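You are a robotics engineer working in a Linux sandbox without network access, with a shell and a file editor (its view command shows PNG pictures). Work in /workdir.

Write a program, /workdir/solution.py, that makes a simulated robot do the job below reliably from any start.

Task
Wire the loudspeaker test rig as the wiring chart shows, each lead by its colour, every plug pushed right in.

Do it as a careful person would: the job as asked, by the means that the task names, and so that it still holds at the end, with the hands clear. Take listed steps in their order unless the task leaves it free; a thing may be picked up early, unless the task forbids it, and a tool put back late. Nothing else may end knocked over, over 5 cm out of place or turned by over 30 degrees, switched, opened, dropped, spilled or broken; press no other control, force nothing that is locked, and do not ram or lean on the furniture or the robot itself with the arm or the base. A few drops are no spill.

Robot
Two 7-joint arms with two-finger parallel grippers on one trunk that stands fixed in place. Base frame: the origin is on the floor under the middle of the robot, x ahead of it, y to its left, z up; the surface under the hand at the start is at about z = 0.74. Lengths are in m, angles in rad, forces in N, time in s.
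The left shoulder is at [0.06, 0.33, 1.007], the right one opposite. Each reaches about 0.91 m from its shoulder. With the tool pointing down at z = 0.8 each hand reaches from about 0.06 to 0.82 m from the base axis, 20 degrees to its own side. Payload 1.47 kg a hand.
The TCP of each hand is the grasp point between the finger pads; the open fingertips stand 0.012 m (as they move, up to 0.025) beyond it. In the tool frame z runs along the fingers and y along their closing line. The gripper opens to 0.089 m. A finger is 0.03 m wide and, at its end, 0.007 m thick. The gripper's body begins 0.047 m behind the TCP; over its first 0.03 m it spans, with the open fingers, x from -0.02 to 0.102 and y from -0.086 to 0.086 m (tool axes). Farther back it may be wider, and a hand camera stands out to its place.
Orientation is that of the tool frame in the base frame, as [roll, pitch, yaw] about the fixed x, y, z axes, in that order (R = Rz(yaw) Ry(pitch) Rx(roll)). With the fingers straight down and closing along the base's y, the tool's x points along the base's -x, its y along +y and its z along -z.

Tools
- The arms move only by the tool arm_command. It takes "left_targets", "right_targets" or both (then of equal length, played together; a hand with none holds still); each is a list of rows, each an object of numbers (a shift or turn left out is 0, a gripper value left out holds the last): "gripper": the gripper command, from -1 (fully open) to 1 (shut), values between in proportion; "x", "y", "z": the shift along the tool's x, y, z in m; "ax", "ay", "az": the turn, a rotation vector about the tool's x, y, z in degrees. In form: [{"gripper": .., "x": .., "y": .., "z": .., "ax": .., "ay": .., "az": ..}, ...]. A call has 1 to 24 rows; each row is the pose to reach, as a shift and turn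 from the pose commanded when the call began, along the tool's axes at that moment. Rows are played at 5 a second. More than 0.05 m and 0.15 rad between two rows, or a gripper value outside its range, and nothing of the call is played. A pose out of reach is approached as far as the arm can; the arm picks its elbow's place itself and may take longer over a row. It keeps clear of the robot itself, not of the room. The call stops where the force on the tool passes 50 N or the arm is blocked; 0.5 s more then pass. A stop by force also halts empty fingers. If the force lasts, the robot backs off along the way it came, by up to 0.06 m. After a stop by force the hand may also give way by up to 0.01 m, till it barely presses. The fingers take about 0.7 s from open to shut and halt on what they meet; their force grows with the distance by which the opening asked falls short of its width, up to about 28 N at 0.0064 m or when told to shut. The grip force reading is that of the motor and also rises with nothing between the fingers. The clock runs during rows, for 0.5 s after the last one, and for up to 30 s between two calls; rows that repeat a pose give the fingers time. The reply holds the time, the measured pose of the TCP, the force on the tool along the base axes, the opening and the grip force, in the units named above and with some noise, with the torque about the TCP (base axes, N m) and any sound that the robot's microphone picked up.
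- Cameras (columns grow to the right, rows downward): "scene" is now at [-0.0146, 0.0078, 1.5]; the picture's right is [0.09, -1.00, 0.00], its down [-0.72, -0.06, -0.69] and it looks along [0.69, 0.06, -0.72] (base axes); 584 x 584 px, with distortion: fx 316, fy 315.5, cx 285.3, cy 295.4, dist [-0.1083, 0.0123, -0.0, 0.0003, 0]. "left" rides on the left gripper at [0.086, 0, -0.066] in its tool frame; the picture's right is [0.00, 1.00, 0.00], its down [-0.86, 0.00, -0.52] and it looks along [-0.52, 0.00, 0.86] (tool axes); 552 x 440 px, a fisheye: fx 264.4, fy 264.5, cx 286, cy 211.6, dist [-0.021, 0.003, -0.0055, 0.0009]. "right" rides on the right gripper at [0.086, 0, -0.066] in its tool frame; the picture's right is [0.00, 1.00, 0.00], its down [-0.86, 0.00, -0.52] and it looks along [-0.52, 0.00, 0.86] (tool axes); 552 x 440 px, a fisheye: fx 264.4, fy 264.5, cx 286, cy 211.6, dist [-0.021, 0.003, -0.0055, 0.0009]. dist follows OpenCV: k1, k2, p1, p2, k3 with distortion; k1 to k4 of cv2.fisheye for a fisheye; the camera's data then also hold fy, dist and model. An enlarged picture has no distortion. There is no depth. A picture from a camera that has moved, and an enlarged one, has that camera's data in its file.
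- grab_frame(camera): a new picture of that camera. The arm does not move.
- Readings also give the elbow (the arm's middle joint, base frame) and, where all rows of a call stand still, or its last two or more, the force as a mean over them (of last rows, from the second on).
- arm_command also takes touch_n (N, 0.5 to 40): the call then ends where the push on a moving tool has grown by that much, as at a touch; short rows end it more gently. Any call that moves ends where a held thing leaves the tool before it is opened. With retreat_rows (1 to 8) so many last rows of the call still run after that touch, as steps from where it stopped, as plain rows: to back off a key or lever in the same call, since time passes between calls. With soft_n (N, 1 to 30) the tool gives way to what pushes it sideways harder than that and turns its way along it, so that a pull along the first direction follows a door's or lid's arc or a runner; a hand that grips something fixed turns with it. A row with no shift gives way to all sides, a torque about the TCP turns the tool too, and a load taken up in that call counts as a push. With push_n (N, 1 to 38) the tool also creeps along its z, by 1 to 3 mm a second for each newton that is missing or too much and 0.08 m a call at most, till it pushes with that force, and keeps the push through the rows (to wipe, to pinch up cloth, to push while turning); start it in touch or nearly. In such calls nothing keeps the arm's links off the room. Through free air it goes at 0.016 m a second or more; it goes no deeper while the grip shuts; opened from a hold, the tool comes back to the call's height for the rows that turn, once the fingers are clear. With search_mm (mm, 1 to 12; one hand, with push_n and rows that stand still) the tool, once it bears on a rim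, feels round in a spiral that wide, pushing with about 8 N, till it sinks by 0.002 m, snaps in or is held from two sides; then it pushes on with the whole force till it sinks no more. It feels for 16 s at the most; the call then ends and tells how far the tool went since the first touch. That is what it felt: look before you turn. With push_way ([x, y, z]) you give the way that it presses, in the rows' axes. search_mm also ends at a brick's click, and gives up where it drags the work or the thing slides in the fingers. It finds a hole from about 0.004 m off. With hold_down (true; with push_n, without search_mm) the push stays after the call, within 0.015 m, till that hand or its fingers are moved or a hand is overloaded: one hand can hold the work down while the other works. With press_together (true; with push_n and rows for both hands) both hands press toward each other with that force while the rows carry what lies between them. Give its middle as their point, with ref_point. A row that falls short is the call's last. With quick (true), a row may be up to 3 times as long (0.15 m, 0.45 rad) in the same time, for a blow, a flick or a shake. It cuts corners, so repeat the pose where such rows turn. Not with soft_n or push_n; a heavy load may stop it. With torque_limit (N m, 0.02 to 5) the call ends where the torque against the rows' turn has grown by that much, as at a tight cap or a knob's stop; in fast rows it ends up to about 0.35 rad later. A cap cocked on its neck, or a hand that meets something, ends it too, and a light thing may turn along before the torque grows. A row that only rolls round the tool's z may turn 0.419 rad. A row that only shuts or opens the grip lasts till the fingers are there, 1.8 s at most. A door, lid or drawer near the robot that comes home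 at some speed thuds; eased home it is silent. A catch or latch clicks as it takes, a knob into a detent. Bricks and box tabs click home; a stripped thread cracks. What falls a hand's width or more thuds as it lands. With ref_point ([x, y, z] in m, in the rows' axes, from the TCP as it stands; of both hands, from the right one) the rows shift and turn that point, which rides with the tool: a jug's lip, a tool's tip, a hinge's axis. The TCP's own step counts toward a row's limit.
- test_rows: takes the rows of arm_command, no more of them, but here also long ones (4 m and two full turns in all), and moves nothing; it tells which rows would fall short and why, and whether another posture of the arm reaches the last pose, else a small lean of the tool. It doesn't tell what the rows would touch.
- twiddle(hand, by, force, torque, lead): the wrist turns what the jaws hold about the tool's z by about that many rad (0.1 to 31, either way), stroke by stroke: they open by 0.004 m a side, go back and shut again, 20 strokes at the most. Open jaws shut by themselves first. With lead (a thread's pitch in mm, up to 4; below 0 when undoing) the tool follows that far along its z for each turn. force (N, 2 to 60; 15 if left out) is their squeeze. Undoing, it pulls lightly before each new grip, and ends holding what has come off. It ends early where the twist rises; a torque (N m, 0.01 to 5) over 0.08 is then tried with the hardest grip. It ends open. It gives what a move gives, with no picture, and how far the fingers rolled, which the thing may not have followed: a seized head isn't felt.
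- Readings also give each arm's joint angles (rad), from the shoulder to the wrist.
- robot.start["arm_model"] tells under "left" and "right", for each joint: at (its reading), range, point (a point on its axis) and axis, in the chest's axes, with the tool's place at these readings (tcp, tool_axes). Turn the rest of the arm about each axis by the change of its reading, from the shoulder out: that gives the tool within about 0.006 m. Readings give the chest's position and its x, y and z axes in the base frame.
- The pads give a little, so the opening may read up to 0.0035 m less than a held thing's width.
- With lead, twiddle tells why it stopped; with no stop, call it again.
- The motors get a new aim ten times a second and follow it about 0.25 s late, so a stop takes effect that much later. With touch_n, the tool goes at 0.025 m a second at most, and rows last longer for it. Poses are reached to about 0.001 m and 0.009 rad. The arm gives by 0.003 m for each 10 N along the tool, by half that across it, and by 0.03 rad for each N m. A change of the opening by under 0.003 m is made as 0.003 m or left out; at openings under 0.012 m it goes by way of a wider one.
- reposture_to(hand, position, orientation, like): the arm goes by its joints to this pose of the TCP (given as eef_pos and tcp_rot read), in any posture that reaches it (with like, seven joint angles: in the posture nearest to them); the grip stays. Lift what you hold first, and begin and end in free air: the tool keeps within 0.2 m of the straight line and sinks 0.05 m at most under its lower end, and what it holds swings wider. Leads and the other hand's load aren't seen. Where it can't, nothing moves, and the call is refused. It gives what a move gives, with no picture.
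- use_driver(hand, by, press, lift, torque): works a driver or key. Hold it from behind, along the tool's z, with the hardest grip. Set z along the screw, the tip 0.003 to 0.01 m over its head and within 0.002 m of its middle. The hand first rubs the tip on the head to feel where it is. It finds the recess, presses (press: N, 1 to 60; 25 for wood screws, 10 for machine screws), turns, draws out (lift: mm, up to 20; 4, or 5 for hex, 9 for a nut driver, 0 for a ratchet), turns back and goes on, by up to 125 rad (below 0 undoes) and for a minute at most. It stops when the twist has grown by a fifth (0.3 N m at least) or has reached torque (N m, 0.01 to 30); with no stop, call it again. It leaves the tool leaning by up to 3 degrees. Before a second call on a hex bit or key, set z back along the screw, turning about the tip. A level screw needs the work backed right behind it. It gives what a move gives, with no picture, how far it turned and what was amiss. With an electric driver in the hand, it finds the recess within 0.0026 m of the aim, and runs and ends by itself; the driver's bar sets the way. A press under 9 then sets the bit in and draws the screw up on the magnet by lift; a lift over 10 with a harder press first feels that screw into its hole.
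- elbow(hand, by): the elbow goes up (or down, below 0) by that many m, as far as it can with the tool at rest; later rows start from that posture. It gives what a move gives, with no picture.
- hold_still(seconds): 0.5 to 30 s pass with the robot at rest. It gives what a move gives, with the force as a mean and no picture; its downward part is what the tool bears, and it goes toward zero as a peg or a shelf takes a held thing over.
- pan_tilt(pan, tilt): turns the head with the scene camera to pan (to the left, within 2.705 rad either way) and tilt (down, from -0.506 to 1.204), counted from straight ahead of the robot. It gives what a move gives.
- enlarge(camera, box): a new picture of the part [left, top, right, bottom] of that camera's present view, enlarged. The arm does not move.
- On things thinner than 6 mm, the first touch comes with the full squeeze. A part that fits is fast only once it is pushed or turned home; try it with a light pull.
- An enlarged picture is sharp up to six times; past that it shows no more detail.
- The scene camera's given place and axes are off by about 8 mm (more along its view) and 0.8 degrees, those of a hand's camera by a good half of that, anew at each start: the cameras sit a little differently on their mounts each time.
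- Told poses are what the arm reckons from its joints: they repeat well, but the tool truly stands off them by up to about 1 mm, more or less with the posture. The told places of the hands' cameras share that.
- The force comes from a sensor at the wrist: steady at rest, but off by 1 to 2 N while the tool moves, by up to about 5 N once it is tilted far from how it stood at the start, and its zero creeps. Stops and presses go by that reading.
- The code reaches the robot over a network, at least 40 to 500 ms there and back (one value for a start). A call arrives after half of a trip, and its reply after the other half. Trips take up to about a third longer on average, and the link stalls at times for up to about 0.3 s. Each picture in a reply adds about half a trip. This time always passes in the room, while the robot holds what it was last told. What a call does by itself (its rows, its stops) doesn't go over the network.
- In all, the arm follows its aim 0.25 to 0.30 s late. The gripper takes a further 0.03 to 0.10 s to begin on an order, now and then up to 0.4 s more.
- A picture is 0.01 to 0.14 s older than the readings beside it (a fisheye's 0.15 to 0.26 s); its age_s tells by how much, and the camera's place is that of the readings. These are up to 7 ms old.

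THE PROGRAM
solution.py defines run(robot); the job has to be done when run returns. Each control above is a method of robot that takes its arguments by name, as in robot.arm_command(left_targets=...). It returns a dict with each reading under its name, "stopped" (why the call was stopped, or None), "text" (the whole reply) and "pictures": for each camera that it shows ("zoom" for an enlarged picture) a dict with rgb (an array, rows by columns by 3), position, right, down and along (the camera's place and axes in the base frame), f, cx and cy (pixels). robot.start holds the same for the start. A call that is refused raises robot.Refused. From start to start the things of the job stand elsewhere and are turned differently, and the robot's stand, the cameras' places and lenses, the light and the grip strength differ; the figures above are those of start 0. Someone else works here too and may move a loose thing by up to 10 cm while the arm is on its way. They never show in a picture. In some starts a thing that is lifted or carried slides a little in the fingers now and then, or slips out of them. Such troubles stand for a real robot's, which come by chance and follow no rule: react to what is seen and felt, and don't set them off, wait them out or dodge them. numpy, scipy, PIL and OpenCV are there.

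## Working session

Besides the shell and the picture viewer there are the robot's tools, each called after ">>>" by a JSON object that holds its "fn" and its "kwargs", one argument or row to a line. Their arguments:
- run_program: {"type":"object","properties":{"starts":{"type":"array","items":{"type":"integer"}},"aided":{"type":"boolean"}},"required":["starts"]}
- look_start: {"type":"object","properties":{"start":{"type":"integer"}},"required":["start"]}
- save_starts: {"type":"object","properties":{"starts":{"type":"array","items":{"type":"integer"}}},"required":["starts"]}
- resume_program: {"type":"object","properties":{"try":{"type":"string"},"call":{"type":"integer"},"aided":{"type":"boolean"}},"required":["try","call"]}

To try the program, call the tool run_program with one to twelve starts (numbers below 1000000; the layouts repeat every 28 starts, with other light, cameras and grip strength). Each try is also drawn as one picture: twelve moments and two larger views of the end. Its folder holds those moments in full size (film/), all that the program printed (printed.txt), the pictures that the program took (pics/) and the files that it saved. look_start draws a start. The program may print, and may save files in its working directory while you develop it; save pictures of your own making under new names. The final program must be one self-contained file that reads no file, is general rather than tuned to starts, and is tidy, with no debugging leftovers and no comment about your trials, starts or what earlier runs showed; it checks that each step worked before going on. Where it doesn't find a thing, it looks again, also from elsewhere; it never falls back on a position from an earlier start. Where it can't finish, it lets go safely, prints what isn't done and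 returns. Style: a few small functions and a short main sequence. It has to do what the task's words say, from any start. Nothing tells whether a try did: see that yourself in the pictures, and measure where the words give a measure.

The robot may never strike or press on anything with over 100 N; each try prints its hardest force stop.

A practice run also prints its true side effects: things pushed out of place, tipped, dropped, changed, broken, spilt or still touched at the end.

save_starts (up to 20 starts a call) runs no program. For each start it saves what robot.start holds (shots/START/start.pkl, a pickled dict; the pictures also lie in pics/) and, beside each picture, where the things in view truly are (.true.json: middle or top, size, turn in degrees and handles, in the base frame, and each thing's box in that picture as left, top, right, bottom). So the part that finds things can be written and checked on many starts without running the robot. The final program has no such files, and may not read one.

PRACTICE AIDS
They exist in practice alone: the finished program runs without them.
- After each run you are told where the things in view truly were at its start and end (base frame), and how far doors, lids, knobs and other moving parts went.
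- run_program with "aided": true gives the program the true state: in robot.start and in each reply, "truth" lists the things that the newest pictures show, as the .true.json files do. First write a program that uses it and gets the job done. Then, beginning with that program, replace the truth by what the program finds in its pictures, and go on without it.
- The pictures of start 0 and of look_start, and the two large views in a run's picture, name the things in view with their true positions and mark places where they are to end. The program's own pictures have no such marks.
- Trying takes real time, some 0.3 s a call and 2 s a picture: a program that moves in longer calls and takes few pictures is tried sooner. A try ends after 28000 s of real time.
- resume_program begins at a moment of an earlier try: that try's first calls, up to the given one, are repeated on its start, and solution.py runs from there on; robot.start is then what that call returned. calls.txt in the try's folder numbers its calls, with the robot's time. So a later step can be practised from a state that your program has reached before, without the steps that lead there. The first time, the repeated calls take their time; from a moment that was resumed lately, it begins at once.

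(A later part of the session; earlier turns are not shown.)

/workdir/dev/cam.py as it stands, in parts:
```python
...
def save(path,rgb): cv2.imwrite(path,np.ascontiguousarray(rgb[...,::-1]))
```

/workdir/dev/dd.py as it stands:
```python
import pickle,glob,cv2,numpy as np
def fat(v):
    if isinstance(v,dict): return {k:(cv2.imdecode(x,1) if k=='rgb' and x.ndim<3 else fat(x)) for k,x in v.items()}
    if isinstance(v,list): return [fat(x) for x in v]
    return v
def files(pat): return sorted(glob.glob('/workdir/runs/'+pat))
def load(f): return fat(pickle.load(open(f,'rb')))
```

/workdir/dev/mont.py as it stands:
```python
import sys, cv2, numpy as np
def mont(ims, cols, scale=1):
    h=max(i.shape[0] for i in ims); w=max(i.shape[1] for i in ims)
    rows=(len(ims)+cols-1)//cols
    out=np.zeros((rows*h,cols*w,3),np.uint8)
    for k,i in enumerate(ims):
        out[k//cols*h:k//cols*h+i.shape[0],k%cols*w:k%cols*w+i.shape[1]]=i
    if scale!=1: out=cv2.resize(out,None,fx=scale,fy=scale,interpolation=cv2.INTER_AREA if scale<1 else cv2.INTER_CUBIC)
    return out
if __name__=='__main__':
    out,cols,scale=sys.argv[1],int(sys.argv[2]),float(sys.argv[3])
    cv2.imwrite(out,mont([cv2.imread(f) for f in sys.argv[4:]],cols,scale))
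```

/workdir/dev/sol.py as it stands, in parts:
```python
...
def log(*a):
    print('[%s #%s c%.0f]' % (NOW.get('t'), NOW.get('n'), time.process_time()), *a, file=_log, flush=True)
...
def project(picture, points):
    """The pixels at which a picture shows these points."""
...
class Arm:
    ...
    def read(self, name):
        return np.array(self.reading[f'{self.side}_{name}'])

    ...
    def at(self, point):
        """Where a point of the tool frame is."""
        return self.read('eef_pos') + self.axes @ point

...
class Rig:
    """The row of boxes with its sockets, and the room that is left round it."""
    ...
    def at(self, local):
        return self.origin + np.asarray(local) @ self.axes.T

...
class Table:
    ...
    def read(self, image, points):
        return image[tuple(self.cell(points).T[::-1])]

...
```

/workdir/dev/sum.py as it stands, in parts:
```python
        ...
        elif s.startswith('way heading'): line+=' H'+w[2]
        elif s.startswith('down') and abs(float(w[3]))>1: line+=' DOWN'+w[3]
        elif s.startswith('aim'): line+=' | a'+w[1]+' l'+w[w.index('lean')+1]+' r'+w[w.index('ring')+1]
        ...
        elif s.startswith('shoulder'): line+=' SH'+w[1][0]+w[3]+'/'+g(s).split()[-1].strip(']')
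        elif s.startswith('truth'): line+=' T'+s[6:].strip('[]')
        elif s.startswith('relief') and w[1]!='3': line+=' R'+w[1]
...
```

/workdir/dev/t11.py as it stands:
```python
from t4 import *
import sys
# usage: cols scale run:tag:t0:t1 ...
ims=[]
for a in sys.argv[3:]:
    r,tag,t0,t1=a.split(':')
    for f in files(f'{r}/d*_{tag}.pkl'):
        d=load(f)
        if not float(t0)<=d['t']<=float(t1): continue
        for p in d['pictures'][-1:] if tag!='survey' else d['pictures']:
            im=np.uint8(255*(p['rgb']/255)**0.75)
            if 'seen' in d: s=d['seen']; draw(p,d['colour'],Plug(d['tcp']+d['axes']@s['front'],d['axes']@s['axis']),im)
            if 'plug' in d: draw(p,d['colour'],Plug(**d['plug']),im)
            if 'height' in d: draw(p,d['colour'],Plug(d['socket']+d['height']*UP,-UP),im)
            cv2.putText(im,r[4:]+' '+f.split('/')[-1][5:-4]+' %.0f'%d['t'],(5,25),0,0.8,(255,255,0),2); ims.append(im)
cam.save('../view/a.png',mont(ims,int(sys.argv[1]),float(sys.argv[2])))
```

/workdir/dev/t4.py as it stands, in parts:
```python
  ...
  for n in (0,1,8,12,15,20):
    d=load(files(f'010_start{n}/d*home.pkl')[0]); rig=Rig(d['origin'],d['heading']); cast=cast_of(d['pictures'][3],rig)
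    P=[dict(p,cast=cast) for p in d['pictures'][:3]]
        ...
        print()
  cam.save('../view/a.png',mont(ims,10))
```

>>> {"fn": "run_program", "kwargs": {
  "starts": [46,28,33,37,39,40,50,30],
  "aided": true
}}

```text
start 46: the program ran to its end; ended at 919 s after 707 calls; force stops 0; side effects: none; picture: runs/019_start46/film.png
truly, at the start (base frame, m): green lead middle [0.502, -0.246, 0.743]; green plug middle [0.368, -0.107, 0.746], turned -138.0 degrees; green plug middle [0.637, -0.384, 0.746], turned 46.0 degrees; white lead middle [0.521, -0.218, 0.743]; white plug middle [0.385, -0.081, 0.746], turned -138.0 degrees; white plug middle [0.658, -0.354, 0.746], turned 47.0 degrees; red lead middle [0.56, -0.214, 0.743]; red plug middle [0.418, -0.071, 0.747], turned -138.0 degrees; red plug middle [0.702, -0.356, 0.747], turned 47.0 degrees; yellow lead middle [0.548, -0.159, 0.743]; yellow plug middle [0.411, -0.023, 0.746], turned 58.0 degrees; yellow plug middle [0.685, -0.295, 0.746], turned 52.0 degrees; blue lead middle [0.602, -0.172, 0.743]; blue plug middle [0.46, -0.029, 0.747], turned -139.0 degrees; blue plug middle [0.745, -0.313, 0.747], turned 48.0 degrees; purple lead middle [0.606, -0.133, 0.743]
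truly, at the end (base frame, m): green lead middle [0.335, -0.287, 0.877]; green plug middle [0.281, -0.186, 0.798], turned -129.0 degrees; green plug middle [0.421, -0.326, 0.798], turned 138.0 degrees; white lead middle [0.29, -0.227, 0.892]; white plug middle [0.256, -0.162, 0.798], turned -121.0 degrees; white plug middle [0.326, -0.232, 0.798], turned 108.0 degrees; red lead middle [0.525, -0.47, 0.892]; red plug middle [0.493, -0.398, 0.79], turned -121.0 degrees; red plug middle [0.587, -0.492, 0.79], turned 69.0 degrees; yellow lead middle [0.546, -0.161, 0.743]; yellow plug middle [0.411, -0.023, 0.746], turned 67.0 degrees; yellow plug middle [0.678, -0.302, 0.746], turned 51.0 degrees; blue lead middle [0.504, -0.448, 0.891]; blue plug middle [0.469, -0.374, 0.79], turned -121.0 degrees; blue plug middle [0.563, -0.468, 0.79], turned 66.0 degrees; purple lead middle [0.422, -0.356, 0.882]

start 28: the program ran to its end; ended at 774 s after 409 calls; force stops 0; side effects: rig yellow lead is still touched; picture: runs/019_start28/film.png
truly, at the start (base frame, m): green lead middle [0.629, -0.167, 0.743]; green plug middle [0.494, -0.029, 0.746], turned -138.0 degrees; green plug middle [0.765, -0.304, 0.746], turned 47.0 degrees; white lead middle [0.643, -0.131, 0.743]; white plug middle [0.509, 0.008, 0.746], turned -139.0 degrees; white plug middle [0.778, -0.27, 0.746], turned 46.0 degrees; red lead middle [0.666, -0.108, 0.743]; red plug middle [0.524, 0.035, 0.747], turned -138.0 degrees; red plug middle [0.808, -0.25, 0.747], turned 47.0 degrees; yellow lead middle [0.67, -0.07, 0.743]; yellow plug middle [0.534, 0.067, 0.746], turned 57.0 degrees; yellow plug middle [0.807, -0.206, 0.746], turned 50.0 degrees; blue lead middle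 [0.758, -0.092, 0.743]; blue plug middle [0.609, 0.043, 0.747], turned -135.0 degrees; blue plug middle [0.908, -0.226, 0.747], turned 50.0 degrees; purple lead middle [0.687, 0.034, 0.743]
truly, at the end (base frame, m): green lead middle [0.514, -0.156, 0.816]; green plug middle [0.387, -0.08, 0.798], turned -87.0 degrees; green plug middle [0.68, -0.22, 0.749], turned 51.0 degrees; white lead middle [0.658, -0.032, 0.744]; white plug middle [0.505, 0.008, 0.746], turned 72.0 degrees; white plug middle [0.657, -0.159, 0.746], turned 134.0 degrees; red lead middle [0.711, -0.321, 0.801]; red plug middle [0.599, -0.292, 0.79], turned -92.0 degrees; red plug middle [0.844, -0.23, 0.747], turned -30.0 degrees; yellow lead middle [0.597, -0.185, 0.785]; yellow plug middle [0.457, -0.15, 0.798], turned -98.0 degrees; yellow plug middle [0.779, -0.219, 0.746], turned 85.0 degrees; blue lead middle [0.627, -0.362, 0.847]; blue plug middle [0.575, -0.268, 0.79], turned -92.0 degrees; blue plug middle [0.669, -0.362, 0.79], turned -149.0 degrees; purple lead middle [0.688, 0.035, 0.743]

start 33: the program ran to its end; ended at 541 s after 392 calls; force stops 4, the hardest at 70 N; side effects: rig red lead is still touched; picture: runs/019_start33/film.png
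truly, at the start (base frame, m): green lead middle [0.608, 0.081, 0.743]; green plug middle [0.415, 0.077, 0.746], turned -91.0 degrees; green plug middle [0.801, 0.086, 0.746], turned 93.0 degrees; white lead middle [0.475, 0.107, 0.743]; white plug middle [0.282, 0.1, 0.746], turned -90.0 degrees; white plug middle [0.668, 0.116, 0.746], turned 92.0 degrees; red lead middle [0.584, 0.143, 0.743]; red plug middle [0.383, 0.144, 0.747], turned -94.0 degrees; red plug middle [0.785, 0.142, 0.747], turned 92.0 degrees; yellow lead middle [0.523, 0.175, 0.743]; yellow plug middle [0.33, 0.175, 0.746], turned 102.0 degrees; yellow plug middle [0.716, 0.175, 0.746], turned 96.0 degrees; blue lead middle [0.547, 0.205, 0.743]; blue plug middle [0.346, 0.205, 0.747], turned -94.0 degrees; blue plug middle [0.748, 0.205, 0.747], turned 93.0 degrees; purple lead middle [0.523, 0.235, 0.743]
truly, at the end (base frame, m): green lead middle [0.439, -0.062, 0.857]; green plug middle [0.33, -0.033, 0.798], turned -121.0 degrees; green plug middle [0.528, -0.033, 0.798], turned 123.0 degrees; white lead middle [0.357, -0.017, 0.811]; white plug middle [0.296, -0.033, 0.798], turned -121.0 degrees; white plug middle [0.395, -0.033, 0.798], turned 79.0 degrees; red lead middle [0.675, -0.051, 0.83]; red plug middle [0.63, -0.033, 0.79], turned -92.0 degrees; red plug middle [0.763, -0.033, 0.796], turned -2.0 degrees; yellow lead middle [0.558, -0.047, 0.869]; yellow plug middle [0.429, -0.033, 0.798], turned -162.0 degrees; yellow plug middle [0.695, -0.033, 0.798], turned 93.0 degrees; blue lead middle [0.547, 0.206, 0.743]; blue plug middle [0.346, 0.205, 0.747], turned -97.0 degrees; blue plug middle [0.748, 0.206, 0.747], turned 94.0 degrees; purple lead middle [0.523, 0.235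, 0.743]

start 37: the program ran to its end; ended at 772 s after 586 calls; force stops 0; side effects: none; picture: runs/019_start37/film.png
truly, at the start (base frame, m): green lead middle [0.636, 0.23, 0.744]; green plug middle [0.451, 0.275, 0.746], turned -106.0 degrees; green plug middle [0.828, 0.22, 0.746], turned 89.0 degrees; white lead middle [0.534, 0.235, 0.743]; white plug middle [0.342, 0.223, 0.746], turned -98.0 degrees; white plug middle [0.727, 0.249, 0.746], turned 95.0 degrees; red lead middle [0.631, 0.279, 0.743]; red plug middle [0.431, 0.293, 0.747], turned -95.0 degrees; red plug middle [0.832, 0.266, 0.747], turned 88.0 degrees; yellow lead middle [0.573, 0.325, 0.743]; yellow plug middle [0.38, 0.325, 0.746], turned 102.0 degrees; yellow plug middle [0.766, 0.325, 0.746], turned 96.0 degrees; blue lead middle [0.597, 0.355, 0.743]; blue plug middle [0.396, 0.355, 0.747], turned -94.0 degrees; blue plug middle [0.798, 0.356, 0.747], turned 93.0 degrees; purple lead middle [0.573, 0.385, 0.743]
truly, at the end (base frame, m): green lead middle [0.485, 0.071, 0.84]; green plug middle [0.38, 0.117, 0.798], turned -61.0 degrees; green plug middle [0.578, 0.117, 0.798], turned 116.0 degrees; white lead middle [0.404, 0.08, 0.887]; white plug middle [0.346, 0.117, 0.798], turned -106.0 degrees; white plug middle [0.445, 0.117, 0.798], turned 118.0 degrees; red lead middle [0.74, 0.087, 0.891]; red plug middle [0.68, 0.117, 0.79], turned -75.0 degrees; red plug middle [0.813, 0.117, 0.79], turned 23.0 degrees; yellow lead middle [0.609, 0.114, 0.83]; yellow plug middle [0.479, 0.117, 0.798], turned -100.0 degrees; yellow plug middle [0.745, 0.117, 0.798], turned 110.0 degrees; blue lead middle [0.721, 0.089, 0.891]; blue plug middle [0.646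, 0.117, 0.79], turned -88.0 degrees; blue plug middle [0.779, 0.117, 0.79], turned 112.0 degrees; purple lead middle [0.576, 0.076, 0.881]

start 39: the program ran to its end; ended at 800 s after 569 calls; force stops 0; side effects: none; picture: runs/019_start39/film.png
truly, at the start (base frame, m): green lead middle [0.613, 0.219, 0.743]; green plug middle [0.42, 0.226, 0.746], turned -94.0 degrees; green plug middle [0.806, 0.214, 0.746], turned 90.0 degrees; white lead middle [0.534, 0.244, 0.743]; white plug middle [0.341, 0.228, 0.746], turned -88.0 degrees; white plug middle [0.726, 0.261, 0.746], turned 97.0 degrees; red lead middle [0.597, 0.295, 0.743]; red plug middle [0.396, 0.295, 0.747], turned -93.0 degrees; red plug middle [0.798, 0.295, 0.747], turned 92.0 degrees; yellow lead middle [0.573, 0.325, 0.743]; yellow plug middle [0.38, 0.325, 0.746], turned 102.0 degrees; yellow plug middle [0.766, 0.325, 0.746], turned 95.0 degrees; blue lead middle [0.628, 0.355, 0.743]; blue plug middle [0.427, 0.354, 0.747], turned -93.0 degrees; blue plug middle [0.829, 0.357, 0.747], turned 93.0 degrees; purple lead middle [0.573, 0.385, 0.743]
truly, at the end (base frame, m): green lead middle [0.482, 0.073, 0.868]; green plug middle [0.38, 0.117, 0.798], turned -111.0 degrees; green plug middle [0.578, 0.117, 0.798], turned 136.0 degrees; white lead middle [0.397, 0.063, 0.858]; white plug middle [0.346, 0.117, 0.798], turned -127.0 degrees; white plug middle [0.445, 0.117, 0.798], turned 53.0 degrees; red lead middle [0.753, 0.085, 0.89]; red plug middle [0.68, 0.117, 0.79], turned -77.0 degrees; red plug middle [0.813, 0.117, 0.79], turned 56.0 degrees; yellow lead middle [0.612, 0.096, 0.863]; yellow plug middle [0.479, 0.117, 0.798], turned -101.0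 degrees; yellow plug middle [0.745, 0.117, 0.798], turned 97.0 degrees; blue lead middle [0.723, 0.089, 0.89]; blue plug middle [0.646, 0.117, 0.79], turned -89.0 degrees; blue plug middle [0.779, 0.117, 0.79], turned 113.0 degrees; purple lead middle [0.608, 0.115, 0.845]

start 40: the program ran to its end; ended at 766 s after 600 calls; force stops 0; side effects: none; picture: runs/019_start40/film.png
truly, at the start (base frame, m): green lead middle [0.607, 0.081, 0.743]; green plug middle [0.414, 0.081, 0.746], turned -92.0 degrees; green plug middle [0.8, 0.084, 0.746], turned 92.0 degrees; white lead middle [0.524, 0.096, 0.743]; white plug middle [0.331, 0.088, 0.746], turned -90.0 degrees; white plug middle [0.717, 0.106, 0.746], turned 95.0 degrees; red lead middle [0.6, 0.14, 0.743]; red plug middle [0.399, 0.132, 0.747], turned -91.0 degrees; red plug middle [0.801, 0.149, 0.747], turned 95.0 degrees; yellow lead middle [0.523, 0.175, 0.743]; yellow plug middle [0.33, 0.175, 0.746], turned 102.0 degrees; yellow plug middle [0.716, 0.175, 0.746], turned 95.0 degrees; blue lead middle [0.481, 0.215, 0.743]; blue plug middle [0.28, 0.223, 0.747], turned -95.0 degrees; blue plug middle [0.682, 0.208, 0.747], turned 90.0 degrees; purple lead middle [0.637, 0.251, 0.743]
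truly, at the end (base frame, m): green lead middle [0.419, -0.041, 0.815]; green plug middle [0.33, -0.033, 0.798], turned -126.0 degrees; green plug middle [0.528, -0.033, 0.798], turned 91.0 degrees; white lead middle [0.356, -0.07, 0.885]; white plug middle [0.296, -0.033, 0.798], turned -122.0 degrees; white plug middle [0.395, -0.033, 0.798], turned 131.0 degrees; red lead middle [0.743, -0.007, 0.816]; red plug middle [0.63, -0.033, 0.79], turned -74.0 degrees; red plug middle [0.812, 0.129, 0.747], turned 95.0 degrees; yellow lead middle [0.565, -0.056, 0.864]; yellow plug middle [0.429, -0.033, 0.798], turned -101.0 degrees; yellow plug middle [0.695, -0.033, 0.798], turned 129.0 degrees; blue lead middle [0.682, -0.067, 0.883]; blue plug middle [0.596, -0.033, 0.79], turned -91.0 degrees; blue plug middle [0.729, -0.033, 0.79], turned 117.0 degrees; purple lead middle [0.53, -0.083, 0.857]

start 50: the program ran to its end; ended at 1044 s after 697 calls; force stops 0; side effects: none; picture: runs/019_start50/film.png
truly, at the start (base frame, m): green lead middle [0.562, 0.065, 0.743]; green plug middle [0.373, 0.036, 0.748], turned -74.0 degrees; green plug middle [0.755, 0.064, 0.746], turned 87.0 degrees; white lead middle [0.46, 0.092, 0.743]; white plug middle [0.268, 0.085, 0.746], turned -87.0 degrees; white plug middle [0.653, 0.099, 0.746], turned 94.0 degrees; red lead middle [0.58, 0.151, 0.743]; red plug middle [0.378, 0.148, 0.747], turned -92.0 degrees; red plug middle [0.78, 0.154, 0.747], turned 93.0 degrees; yellow lead middle [0.489, 0.174, 0.743]; yellow plug middle [0.296, 0.174, 0.746], turned 103.0 degrees; yellow plug middle [0.682, 0.174, 0.746], turned 97.0 degrees; blue lead middle [0.547, 0.205, 0.743]; blue plug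 middle [0.346, 0.205, 0.747], turned -94.0 degrees; blue plug middle [0.748, 0.205, 0.747], turned 93.0 degrees; purple lead middle [0.52, 0.235, 0.743]
truly, at the end (base frame, m): green lead middle [0.46, -0.034, 0.841]; green plug middle [0.33, -0.033, 0.798], turned 134.0 degrees; green plug middle [0.528, -0.033, 0.798], turned 96.0 degrees; white lead middle [0.358, -0.016, 0.808]; white plug middle [0.296, -0.033, 0.798], turned -120.0 degrees; white plug middle [0.395, -0.033, 0.798], turned 85.0 degrees; red lead middle [0.698, -0.046, 0.893]; red plug middle [0.63, -0.033, 0.79], turned -70.0 degrees; red plug middle [0.763, -0.033, 0.79], turned -36.0 degrees; yellow lead middle [0.564, -0.057, 0.863]; yellow plug middle [0.429, -0.033, 0.798], turned -100.0 degrees; yellow plug middle [0.695, -0.033, 0.798], turned 122.0 degrees; blue lead middle [0.689, -0.061, 0.881]; blue plug middle [0.596, -0.033, 0.79], turned -89.0 degrees; blue plug middle [0.729, -0.033, 0.79], turned 100.0 degrees; purple lead middle [0.528, -0.086, 0.854]

start 30: the program ran to its end; ended at 712 s after 531 calls; force stops 0; side effects: none; picture: runs/019_start30/film.png
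truly, at the start (base frame, m): green lead middle [0.569, 0.122, 0.743]; green plug middle [0.376, 0.116, 0.746], turned -91.0 degrees; green plug middle [0.761, 0.131, 0.746], turned 94.0 degrees; white lead middle [0.501, 0.141, 0.743]; white plug middle [0.308, 0.134, 0.746], turned -91.0 degrees; white plug middle [0.693, 0.149, 0.746], turned 94.0 degrees; red lead middle [0.558, 0.189, 0.743]; red plug middle [0.357, 0.191, 0.747], turned -94.0 degrees; red plug middle [0.759, 0.187, 0.747], turned 92.0 degrees; yellow lead middle [0.523, 0.225, 0.743]; yellow plug middle [0.33, 0.225, 0.746], turned 102.0 degrees; yellow plug middle [0.716, 0.225, 0.746], turned 95.0 degrees; blue lead middle [0.561, 0.26, 0.743]; blue plug middle [0.36, 0.259, 0.747], turned -93.0 degrees; blue plug middle [0.762, 0.261, 0.747], turned 93.0 degrees; purple lead middle [0.517, 0.299, 0.743]
truly, at the end (base frame, m): green lead middle [0.424, -0.026, 0.861]; green plug middle [0.33, 0.017, 0.798], turned -122.0 degrees; green plug middle [0.528, 0.017, 0.798], turned 46.0 degrees; white lead middle [0.355, -0.021, 0.885]; white plug middle [0.296, 0.017, 0.798], turned -102.0 degrees; white plug middle [0.395, 0.017, 0.798], turned 115.0 degrees; red lead middle [0.697, -0.02, 0.886]; red plug middle [0.63, 0.017, 0.79], turned -76.0 degrees; red plug middle [0.763, 0.017, 0.79], turned 72.0 degrees; yellow lead middle [0.563, 0.004, 0.857]; yellow plug middle [0.429, 0.017, 0.798], turned -100.0 degrees; yellow plug middle [0.695, 0.017, 0.798], turned 115.0 degrees; blue lead middle [0.672, -0.009, 0.892]; blue plug middle [0.596, 0.017, 0.79], turned -91.0 degrees; blue plug middle [0.729, 0.017, 0.79], turned 114.0 degrees; purple lead middle [0.497, 0.309, 0.743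]
```

```bash
cd /workdir/dev; sed -i "s/elif s.startswith('down') and abs(float(w\[3\]))>1:/elif s.startswith('down') and float(w[3])>1:/" sum.py; sed -i "s/        elif s.startswith('truth')/        elif s.startswith('raked') or s.startswith('pull clear'): line+=' '+g(s)[:40]\n        elif s.startswith('truth')/" sum.py; python3 sum.py '019_start3[03]'; python3 sum.py '019_start4*'; python3 sum.py '019_start[25]*'
```

```text
== 019_start30

#29 green [69 99] s1 tow [-160 140 80]>[265 149] L0.71 h-178 d-1 H-30 | a0.8 l12.2 r0.96 e0.9/8.2F SHT-0.8/36.2 S0.4/0.73 T0.0
#68 green [263 120] s5 L0.64 h13 d-1 H-15 DOWN2.3 | a0.74 l15.3 r0.96 e1.6/8.5F SHT-0.4/35.3 S0.4/0.48 T0.0
#116 white [1 117] s0 tow [-120 40 80]>[242 130] L0.64 h-178 d1 H-15 | a0.75 l12.2 r0.97 e2.8/11.6F SHT-1.0/34.3 S0.0/0.7 T0.0
#155 white [243 149] s2 L0.73 h41 d12 H-15 | a0.73 l13.2 r0.92 e1.0/12.9T SHF-0.4/32.8 S0.2/0.42 T0.0
#194 red [55 173] s8>[457 169] L0.71 h179 d-1 H15 | a0.85 l11.7 r0.69 e2.7/18.1F SHT-0.5/33.3 S1.0/0.5 T0.0
#245 red [469 177] s11 L0.61 h42 d-2 H15 DOWN4.4 DOWN4.5 DOWN4.1 DOWN3.8 DOWN3.5 DOWN3.6 pull clear 0.014 [0. -0.02 0.] #275 NOTE something lay in the way beside the red plug 0.0224 #276 TROUBLE something lay in the way beside the red plug
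#282 red [471 153] s11 L0.67 h38 d-1 H15 | a0.79 l12.3 r0.85 e0.6/15.0F SHT-0.7/33.5 S0.0/0.68 T0.0
#335 yellow [21 209] s3>[349 169] L0.76 h-180 d-1 H-15 | a0.77 l12.6 r0.93 e0.9/6.3F SHT-1.1/34.3 S0.0/0.52 T0.0
#375 yellow [357 177] s9 L0.66 h31 d-3 H15 | a0.78 l12.8 r0.88 e-0.8/6.3F SHT-0.9/34. S-0.8/0.46 T0.0
#423 blue [59 243] s7>[441 224] L0.71 h-180 d0 H0 | a0.87 l12.1 r0.84 e2.3/16.8F SHT-0.9/36. S-0.6/0.53 T0.0
#472 blue [420 219] s10 L0.71 h97 d-1 H15 | a0.77 l12.3 r0.86 e1.8/16.6F SHT-0.5/33.3 S0.6/0.74 T0.0 #523 TROUBLE the left arm has no clear way #530 {'left hand out of reach, approached as far as the arm can': "row 21 (row 21: the arm would meet raked False [1.8 -0.1 -1.] #531 {'stopped': 'stopped in row 2 (left hand): the arm was blocked (forearm on something outside); t #531(near 5.0 dq 0.29) #531 TROUBLE the left arm did not get there #531 TROUBLE the left arm has no clear way back #531 END [0, 1, 2, 3, 5, 7, 8, 9, 10, 11]
== 019_start33

#28 white [-25 131] s0 tow [-120 40 0]>[237 140] L0.71 h-178 d2 H-30 | a0.75 l12.3 r0.96 e3.0/9.8F SHT-1.2/37.7 S0.6/0.68 T0.0
#69 white [238 144] s2 L0.7 h25 d3 H-15 | a0.7 l13.7 r0.92 e3.8/10.5F SHT-1.0/35.4 S0.0/0.46 T0.0
#112 green [105 109] s1 tow [-120 140 80]>[276 130] L0.7 h-179 d0 H-30 | a0.77 l13.0 r0.94 e2.4/12.9T SHF-1.0/33.7 S-0.4/0.65 T0.0
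#154 green [280 154] s5 L0.59 h25 d0 H0 | a0.79 l12.5 r0.96 e2.9/9.6F SHT-1.2/32.7 S-0.2/0.43 T0.0
#200 yellow [433 207] s9>[169 150] L0.67 h0 d-1 H0 | a0.76 l12.2 r0.94 e1.7/10.5F SHT-1.2/35. S0.2/0.44 T0.0
#249 yellow [149 191] s3 L0.68 h126 d11 H-15 | a0.78 l12.7 r0.9 e2.3/9.0F SHT-1.1/34.4 S-0.4/0.7 T0.0
#292 red [81 175] s8 tow [0 140 140]>[387 206] L0.71 h177 d0 H0 | a0.84 l11.7 r0.66 e4.7/18.2F SHT-1.1/34.9 S0.0/0.73 T0.0
#343 red [382 209] s11 L0.7 h86 d0 H15 | a0.77 l12.0 r0.92 e4.5/18.6F #387 {'stopped': 'stopped in row 2 (left hand): the arm was blocked; the commanded pose is now the me #387 TROUBLE the left hand was stopped #388 {'stopped': 'stopped in row 6 (left hand): the arm was blocked; the commanded pose is now the me #389 {'stopped': 'stopped in row 5 (left hand): the force on the tool passed its limit at 53 N (the r #389(near 0.0 dq 0.28) #390 {'stopped': 'stopped in row 5 (left hand): the force on the tool passed its limit at 53 N (the r #390(near 0.0 dq 0.27) #390 TROUBLE the left arm has no clear way back #390 END [0, 1, 2, 3, 5, 8, 9] #391o {'stopped': 'stopped (left hand): the force on the tool passed its limit at 70 N (the readings  #392 {'stopped': 'stopped in row 2 (left hand): the force on the tool passed its limit at 59 N (the r #392(near 0.0 dq 1.15)
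== 019_start40

#27 white [23 121] s0 tow [-80 80 140]>[236 140] L0.67 h-177 d1 H-30 | a0.74 l12.4 r0.69 e2.5/9.1F SHT-0.6/35. S0.0/0.68 T0.0
#68 white [249 155] s2 L0.79 h44 d11 H-15 | a0.7 l13.5 r0.55 e3.1/13.1T SHF-0.7/37.9 S0.2/0.53 T0.0
#110 green [105 113] s1 tow [-80 140 140]>[273 135] L0.68 h-180 d0 H-30 | a0.78 l12.0 r0.87 e2.6/10.0F SHT-0.3/32.3 S-0.2/0.72 T0.0
#151 green [270 138] s5 L0.58 h20 d-1 H-15 | a0.78 l12.4 r0.83 e2.2/8.3F SHT-0.4/33.8 S-0.8/0.48 T0.0
#195 yellow [21 207] s3 tow [-80 0 80]>[312 206] L0.73 h-180 d0 H-15 | a0.77 l13.0 r0.65 e2.5/8.9F SHT-0.9/34.3 S-0.6/0.66 T0.0
#237 yellow [306 210] s9 L0.66 h74 d0 H15 DOWN2.6 DOWN3.3 | a0.76 l12.7 r0.7 e0.3/8.6F SHT-0.9/35. S-1.2/0.74 T0.0
#295 red [109 165] s8 tow [-40 140 0]>[452 196] L0.7 h-179 d0 H15 | a0.85 l11.8 r0.68 e2.1/17.8F SHT-1.5/34.6 S-0.6/0.55 T0.0
#348 blue [-23 257] s7>[379 242] L0.69 h178 d-1 H0 | a0.83 l11.3 r0.43 e4.2/20.3F SHT-0.4/32.5 S0.4/0.67 T0.0
#398 blue [370 224] s10 L0.64 h108 d0 H15 | a0.76 l12.1 r0.86 e2.2/28.4T SHF-0.7/32.8 S-0.4/0.65 T0.0
#451 purple [139 252] s4>[358 198] L0.64 h-171 d-1 H-15 | a0.77 l12.0 r0.49 e2.2/8.4F SHF1.0/36.6 S2.8/0.76 T SHF1.2/33. S2.8/0.74 T SHF1.6/32.7 S1.6/0.65 T #517 TROUBLE the purple plug is not right in its socket
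#522 purple [377 195] s6 L0.54 h62 d-1 H0 | a0.79 l12.6 r0.89 e2.2/12.5T SHF-0.7/34.9 S-0.4/0.49 T #568 TROUBLE the left arm has no clear way #571 TROUBLE the left arm has no clear way #574 TROUBLE the left arm has no clear way #577 TROUBLE the left arm has no clear way #580 TROUBLE the left arm has no clear way #583 TROUBLE the left arm has no clear way #586 TROUBLE the left arm has no clear way #589 TROUBLE the left arm has no clear way #592 TROUBLE the left arm has no clear way #592 END [0, 1, 2, 3, 5, 6, 7, 8, 9, 10]
== 019_start46

#27 green [27 117] s1 tow [-80 140 0]>[280 122] L0.64 h179 d0 H15 | a0.74 l11.4 r0.97 e6.2/12.0F R9 SHT0.4/35.9 S0.2/0.56 T0.0 SHF-0.1/37.2 S0.4/0.56 T0.0
#84 green [326 108] s5 L0.58 h22 d10 H15 | a0.75 l10.4 r0.97 e3.8/13.3F SHT0.3/35.7 S-1.0/0.52 T0.0 SHF0.2/38.9 S0.0/0.57 T0.0 SHF0.3/32.1 S-0.6/0.71 T0.0 #140 TROUBLE the green plug is not right in its socket
#144 white [19 149] s0 tow [-120 80 0]>[237 139] L0.63 h180 d3 #148 TROUBLE the right arm has no clear way
#154 red [43 177] s8>[445 177] L0.64 h180 d0 H15 | a0.81 l10.9 r0.56 e7.4/22.8F SHT0.3/34.3 S-0.4/0.74 T0.0 SHF0.2/39.5 S0.2/0.76 T0.0 SHF0.0/33.2 S-0.4/0.75 T0.0 #220 TROUBLE the red plug is not right in its socket
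#224 red [468 199] s11 L0.71 h94 d5 H30 | a0.7 l14.7 r0.91 e7.4/23.1F R9 SHT0.3/33.6 S-0.6/0.55 T0.0 SHF0.1/36.7 S-0.8/0.74 T0.0 SHF0.2/32.3 S-1.2/0.73 T0.0 #298 TROUBLE the red plug is not right in its socket
#302 yellow [-3 207] s3>[344 176] L0.68 h180 d0 #306 TROUBLE the right arm has no clear way #308(near 0.0 dq 1.28)
#312 blue [43 237] s7 tow [-40 40 80]>[374 242] L0.56 h180 d-1 H15 | a0.84 l10.6 r0.62 e7.1/20.7F SHT0.5/34.9 S-1.0/0.67 T0.0 SHF0.3/34.2 S0.2/0.71 T0.0 SHF0.2/34.8 S0.2/0.72 T0.0 #378 TROUBLE the blue plug is not right in its socket
#382 blue [376 241] s10 L0.59 h91 d6 H15 DOWN1.1 | a0.62 l10.9 r0.69 e8.3/21.1F R9 SHT0.3/34.2 S0.2/0.74 T0.0 SHF0.4/33.2 S-0.2/0.59 T0.0 SHF0.2/33.3 S-0.4/0.68 T0.0 #456 TROUBLE the blue plug is not right in its socket
#460 purple [21 267] s4 tow [-160 0 140]>[192 267] L0.53 h181 d0 H15 | a0.74 l11.7 r0.85 e5.9/11.8F R9 SHT0.1/40.5 S-0.6/0.75 T SHF0.1/32.5 S-0.8/0.64 T SHF0.2/34.8 S-0.6/0.59 T #520 TROUBLE the purple plug is not right in its socket
#524 purple [190 266] s6 L0.67 h108 d1 H15 | a0.78 l12.3 r0.94 e4.5/12.6F SHT0.0/36.3 S-0.4/0.62 T SHF0.2/38.6 S-0.2/0.71 T SHF-0.1/37.8 S-0.8/0.6 T
#588 white [21 147] s0 tow [-160 80 80]>[220 164] L0.7 h180 d2 H15 | a0.72 l10.6 r0.97 e6.0/11.8F SHT-0.1/35.8 S1.8/0.76 T1.0 SHF0.1/37.6 S0.6/0.48 T0.0 SHF0.1/37.8 S0.0/0.54 T0.0 #644 TROUBLE the white plug is not right in its socket
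#649 white [245 181] s2 L0.73 h49 d1 H15 | a0.71 l11.7 r0.91 e4.8/12.8F SHT0.3/35.6 S0.0/0.7 T0.0 SHF0.1/38.5 S-0.4/0.73 T0.0 SHF0.2/37.9 S-0.8/0.6 T0.0 #703 TROUBLE the white plug is not right in its socket #704 END [1, 6]
== 019_start28

#27 green [61 111] s1 tow [-160 80 0]>[280 123] L0.65 h180 d0 H60 | a0.7 l15.9 r0.78 e-0.7/11.0T SHF1.0/35.7 S0.0/0.49 T0.0 SHF0.8/38.2 S0.6/0.71 T0.0 SHF1.1/33.3 S-0.6/0.71 T0.0 #83 TROUBLE the green plug is not right in its socket
#87 red [45 177] s8 tow [-40 0 0]>[407 177] L0.68 h180 d0 H45 | a0.59 l11.8 r0.71 e1.6/19.4F SHT1.2/35.2 S0.4/0.73 T0.0 SHF1.3/34.4 S1.2/0.68 T0.0 SHF1.4/33.6 S1.0/0.66 T0.0 #153 TROUBLE the red plug is not right in its socket
#157 yellow [21 207] s3>[348 171] L0.7 h180 d-1 H30 | a0.54 l14.8 r0.84 #167 NOTE the yellow plug has slipped in the fingers 0.0122 #172 TROUBLE the yellow plug has slipped in the fingers
#178 blue [99 245] s7 tow [-160 0 80]>[311 255] L0.66 h183 d0 H45 | a0.58 l11.6 r0.68 e-0.7/17.4F SHT1.1/36.4 S0.2/0.7 T0.0 SHF1.2/36.3 S0.6/0.57 T0.0 SHF1.3/32.6 S0.8/0.56 T0.0 #245 TROUBLE the blue plug is not right in its socket
#249 blue [326 238] s10 REV L0.69 h112 d1 H180 | a0.65 l13.4 r0.87 e4.9/18.9F SHT-1.3/37.7 S-0.2/0.54 T0.0
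#300 yellow [19 208] s3 tow [-39 88 0]>[353 165] L0.69 h165 d0 H30 | a0.57 l13.0 r0.86 e-1.1/6.5F SHT0.4/35. S-0.6/0.54 T0.0 SHF0.4/36.4 S-0.4/0.68 T0.0 SHF0.6/38.4 S0.0/0.59 T0.0 #358 TROUBLE the yellow plug is not right in its socket
#362 white [45 147] s0 tow [-120 80 80]>[235 142] L0.7 h179 d3 H60 | a0.54 l2.8 r0.89 #374 NOTE the white plug has slipped in the fingers 0.0122 #379 TROUBLE the white plug has slipped in the fingers
#386 green [313 135] s5 L0.52 h43 d16 H30 DOWN3.7 DOWN3.9 DOWN3.7 pull clear 0.0122 [0.02 -0.04 0.] #408 NOTE something lay in the way beside the green plug 0.0208 #409 TROUBLE something lay in the way beside the green plug #409 TROUBLE the right arm has no clear way back #409 END [10]
== 019_start50

#27 white [-41 114] s0 tow [-118 17 0]>[240 133] L0.7 h-175 d2 H-30 | a0.74 l13.2 r0.94 e2.7/13.1T SHF-1.4/32.8 S-0.6/0.73 T0.0
#78 white [239 132] s2 L0.67 h13 d2 H-15 | a0.71 l13.4 r0.83 e2.4/8.6F SHT-1.5/33.8 S0.8/0.56 T0.0
#121 yellow [-13 205] s3 tow [-80 40 80]>[278 213] L0.75 h-180 d0 H-15 | a0.78 l13.4 r0.85 e0.8/8.2F SHT-1.6/35.5 S-0.2/0.59 T0.0
#163 yellow [278 221] s9 L0.66 h80 d0 H15 DOWN2.7 DOWN2.7 DOWN2.8 pull clear 0.012 [0.04 -0.04 0.] #185 NOTE something lay in the way beside the yellow plug 0.0208 #186 TROUBLE something lay in the way beside the yellow plug
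#192 yellow [320 191] s9 L0.7 h81 d11 H15 | a0.76 l13.4 r0.9 e2.5/8.5F SHT-2.1/32.2 S-0.8/0.68 T0.0
#242 red [83 181] s8 tow [0 140 80]>[430 203] L0.71 h180 d0 H15 | a0.84 l11.9 r0.9 e5.1/20.0F SHT-2.0/35.7 S0.2/0.62 T0.0
#294 blue [45 237] s7 tow [-40 0 80]>[378 237] L0.69 h-180 d0 H0 | a0.86 l12.6 r0.92 e4.4/19.5F SHT-1.7/33.1 S-0.4/0.74 T0.0
#345 blue [352 216] s10 L0.67 h115 d0 H15 | a0.79 l12.2 r0.87 e4.3/19.3F SHT-2.1/33.2 S-0.4/0.75 T0.0
#401 purple [19 267] s4>[342 211] L0.67 h180 d0 H-15 | a0.78 l13.1 r0.88 e2.6/9.8F SHT-1.8/33.9 S-0.2/0.6 T
#443 purple [340 218] s6 L0.65 h73 d0 H0 | a0.79 l13.0 r0.96 e2.2/13.7T SHF-1.7/34.2 S-0.8/0.62 T
#488 green [471 95] s5 tow [-80 140 200]>[169 125] L0.63 h-3 d1 H0 | a0.77 l13.5 r0.96 e2.5/11.3F SHT-1.9/35.6 S-0.8/0.55 T0.0
#533 green [148 116] s1 L0.67 h165 d5 H-30 | a0.7 l16.4 r0.93 e3.9/12.9F SHT-1.6/38.6 S-0.4/0.62 T0.0 raked False [0. 0.1 0.2] #578 TROUBLE the red plug lay out of reach
#585 red [381 195] s11 L0.61 h119 d6 H15 | a0.78 l13.0 r0.91 e3.0/29.6T #629 {'stopped': 'stopped in row 2 (left hand): the arm was blocked; the commanded pose is now the me #629 TROUBLE the left hand was stopped #630 {'heard': 'pop'} #632 {'heard': 'thud'}
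#636 red [309 133] s11 L0.68 h62 d10 H15 | a0.78 l12.4 r0.91 e4.7/22.3F SHT-2.3/34.3 S-0.2/0.6 T0.0 #689 END [0, 1, 2, 3, 4, 5, 6, 7, 8, 9, 10, 11]
```

```bash
cd /workdir/runs; grep -E '#(37[0-9]|38[0-9]) ' 019_start33/log.txt | cut -c1-230; grep -E '#(62[0-9]|630) ' 019_start50/log.txt | cut -c1-230; sed -n '387,388p' 019_start33/calls.txt | cut -c1-600
```

```text
[515.1 #370 c75]    eased [ 1.7 -0.8  4.1]
[518.2 #372 c75]    move left 4 off [0.1 0.5 0.2] q [ 0.14  1.08  0.17  1.17  1.58  0.96 -2.23] elbow [0.34 0.28 1.1 ] unforeseen 0.01 near 0.0
[519.0 #373 c75]    relief 3 0.0068 [-0.3 -0.7  0.5]
[520.0 #374 c75]    press 21.8 [-3.   0.7  5.9] False
[521.0 #375 c75]    press 21.7 [-3.3  1.4 10.4] False
[522.0 #376 c75]    press 21.0 [-0.4  0.6 14.2] False
[523.0 #377 c75]    press 20.5 [-1.8  1.3 18.3] False
[524.0 #378 c75]    press 14.2 [ 0.4 -0.6 15.8] False
[525.0 #379 c75]    press 11.0 [ 0.3 -0.6 16. ] True
[525.9 #380 c75]    press 10.0 [-3.1  1.8 20.2] True
[526.9 #381 c75]    press 9.8 [ 1.9 -1.  20.8] True
[527.9 #382 c75]    press 9.7 [-3.3  2.2 25.1] True
[528.9 #383 c75]    press 9.6 [-2.   0.9 27.3] True
[529.9 #384 c75]    press 9.3 [ 0.5 -0.1 29.8] True
[530.9 #385 c75]    press 5.9 [ 0.   0.1 29.6] True
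[531.9 #386 c75]    press 5.7 [-1.5  1.  32. ] True
[533.4 #387 c75]    ! arm_command {'stopped': 'stopped in row 2 (left hand): the arm was blocked; the commanded pose is now the measured ', 'stopped in row 2 (left hand)': 'the arm was blocked; the commanded pose is now the measur
[533.4 #387 c75] TROUBLE the left hand was stopped
[533.4 #387 c75]   plan 0.09 0 of 4  {}
[535.1 #388 c75]    ! arm_command {'stopped': 'stopped in row 6 (left hand): the arm was blocked; the commanded pose is now the measured ', 'stopped in row 6 (left hand)': 'the arm was blocked; the commanded pose is now the measur
[535.1 #388 c75]    move left 6 off [  -3.6    5.3 -165.4] q [ 0.11  1.03  0.22  1.23  1.54  0.91 -2.08] elbow [0.34 0.29 1.11] unforeseen 0.23 near 0.0
[535.1 #388 c75]   plan 0.04 0 of 4  {}
[537.1 #389 c75]    ! arm_command {'stopped': 'stopped in row 5 (left hand): the force on the tool passed its limit at 53 N (the readings', 'stopped in row 5 (left hand)': 'the force on the tool passed its limit at 53 N (the readi
[537.1 #389 c75]    move left 6 off [  -1.    -1.1 -182.5] q [ 0.12  0.99  0.23  1.27  1.49  0.82 -2.05] elbow [0.33 0.28 1.12] unforeseen 0.28 near 0.0
[537.1 #389 c75]   plan 0.03 0 of 4  {}
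[936.8 #620 c99]    press 9.2 [-2.2  1.5  9.2] False
[937.9 #621 c99]    press 9.1 [-2.3  1.5 13.6] False
[939.0 #622 c99]    press 8.6 [-1.7  0.9 18.3] False
[940.2 #623 c99]    press 8.5 [-2.   0.6 20.9] False
[941.3 #624 c99]    press 8.4 [-0.7 -0.1 23.2] False
[942.6 #625 c99]    press 8.3 [-1.9  0.6 26.5] False
[943.7 #626 c99]    press 7.9 [-1.7  1.  28.7] False
[944.9 #627 c99]    press 5.2 [ 2.3 -0.4 28.8] False
[946.0 #628 c99]    press 4.8 [-2.2  1.4 32. ] False
[947.7 #629 c99]    ! arm_command {'stopped': 'stopped in row 2 (left hand): the arm was blocked; the commanded pose is now the measured ', 'stopped in row 2 (left hand)': 'the arm was blocked; the commanded pose is now the measur
[947.7 #629 c99] TROUBLE the left hand was stopped
[947.7 #629 c99]   plan 0.11 0 of 4  {}
[949.7 #630 c99]    ! arm_command {'heard': 'pop'}
[949.7 #630 c99]    move left 6 off [ 0.8 -0.9 -0.5] q [ 0.1   0.81  0.22  1.23  1.5   0.97 -2.01] elbow [0.3  0.29 1.17] unforeseen 0.02 near 0.0
[949.7 #630 c99]   plan 0.03 0 of 1  {}
387 533.4 s arm_command
388 535.1 s arm_command
```

```bash
cd /workdir/dev; grep -E '>> purple|standing purple' ../runs/019_start40/log.txt | cut -c1-100; python3 t11.py 3 0.85 019_start40:aim:590:640 019_start40:seat:590:645 019_start40:end:0:9999
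```

```text
[604.3 #451 c81] >> purple [139. 252.] socket 4  tow [0. 0. 0.] trail [358. 198.]
[655.3 #490 c83]   standing purple 2.8 0.76
[669.3 #503 c83]   standing purple 2.8 0.74
[683.2 #516 c83]   standing purple 1.6 0.65
[690.3 #522 c85] >> purple [377. 195.] socket 6  tow [0. 0. 0.] trail 
[737.5 #563 c86]   standing purple -0.4 0.49
```

View /workdir/view/a.png

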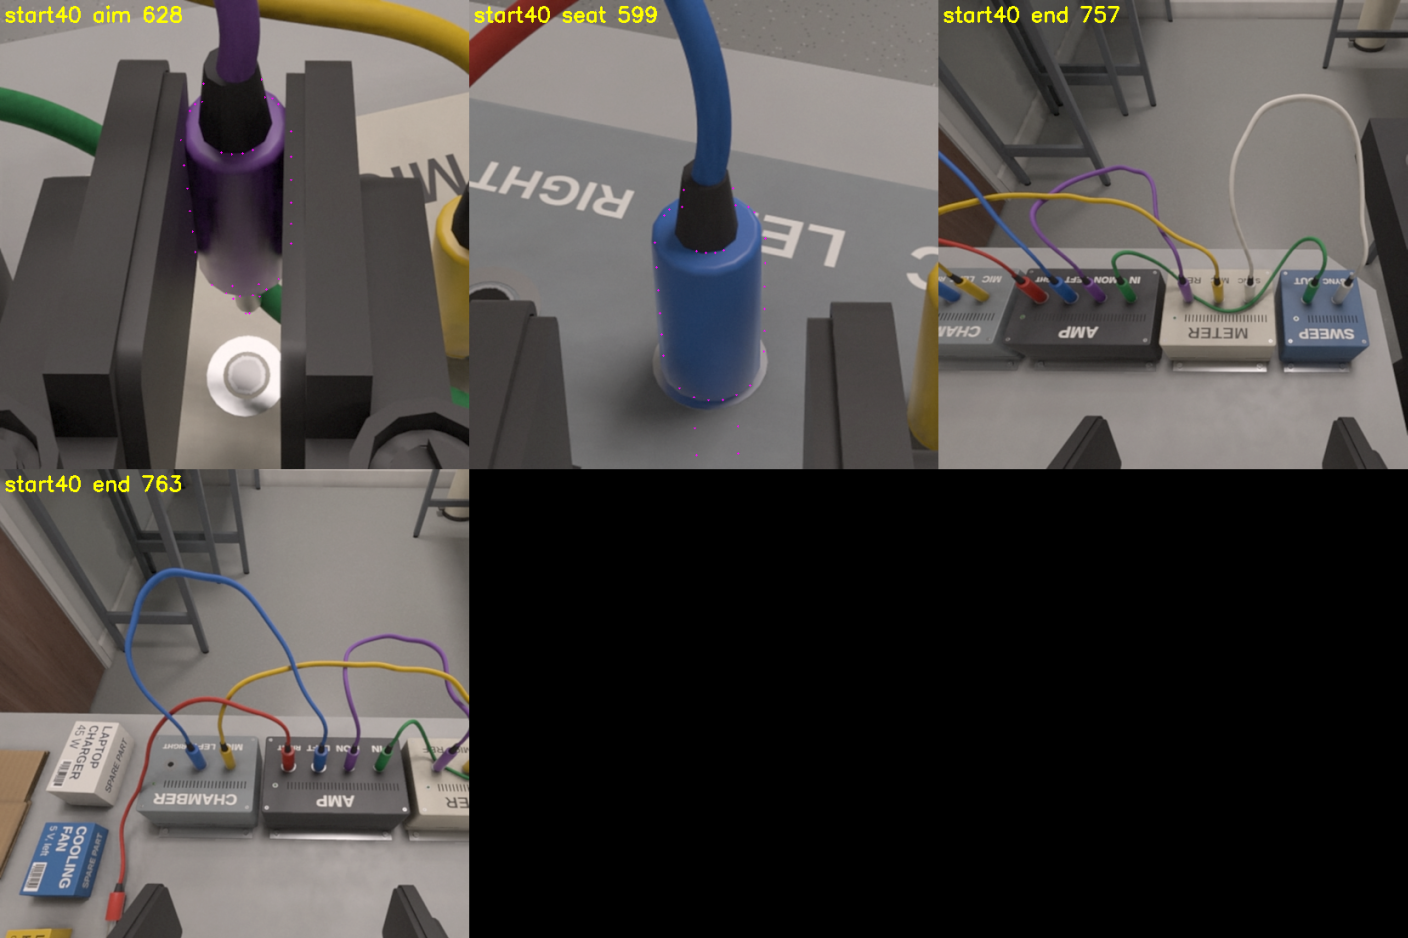

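```bash
cd /workdir/dev; cat > t18.py <<'E'
from t4 import *
import sys,re,glob
ims=[]
for r in sorted(sum([glob.glob('../runs/'+a) for a in sys.argv[2:]],[])):
    F=files(r.split('/')[-1]+'/d*end.pkl')
    if not F: continue
    p=load(F[0])['pictures'][0]; L=open(r+'/log.txt').read()
    st=re.search(r'STATE \S+ \[.*?\] \[.*?\] (\[.*?\]) (\S+)',L); rig=Rig(eval(st[1]),float(st[2]))
    u=project(p,rig.at([0.125,-0.01,0.045])); im=cv2.getRectSubPix(np.uint8(255*(p['rgb']/255)**0.75),(380,250),tuple(u))
    order=' '.join(c[0]+s for c,s in re.findall(r'>> (\w+) .*?socket (\d+)',L) if int(s)<7)
    cv2.putText(im,r.split('start')[1]+': '+order,(5,242),0,.6,(255,0,0),2); ims.append(im)
cam.save('../view/a.png',mont(ims,int(sys.argv[1])))
E
python3 t18.py 4 '018*' '019*'
```

```text
(no output)
```

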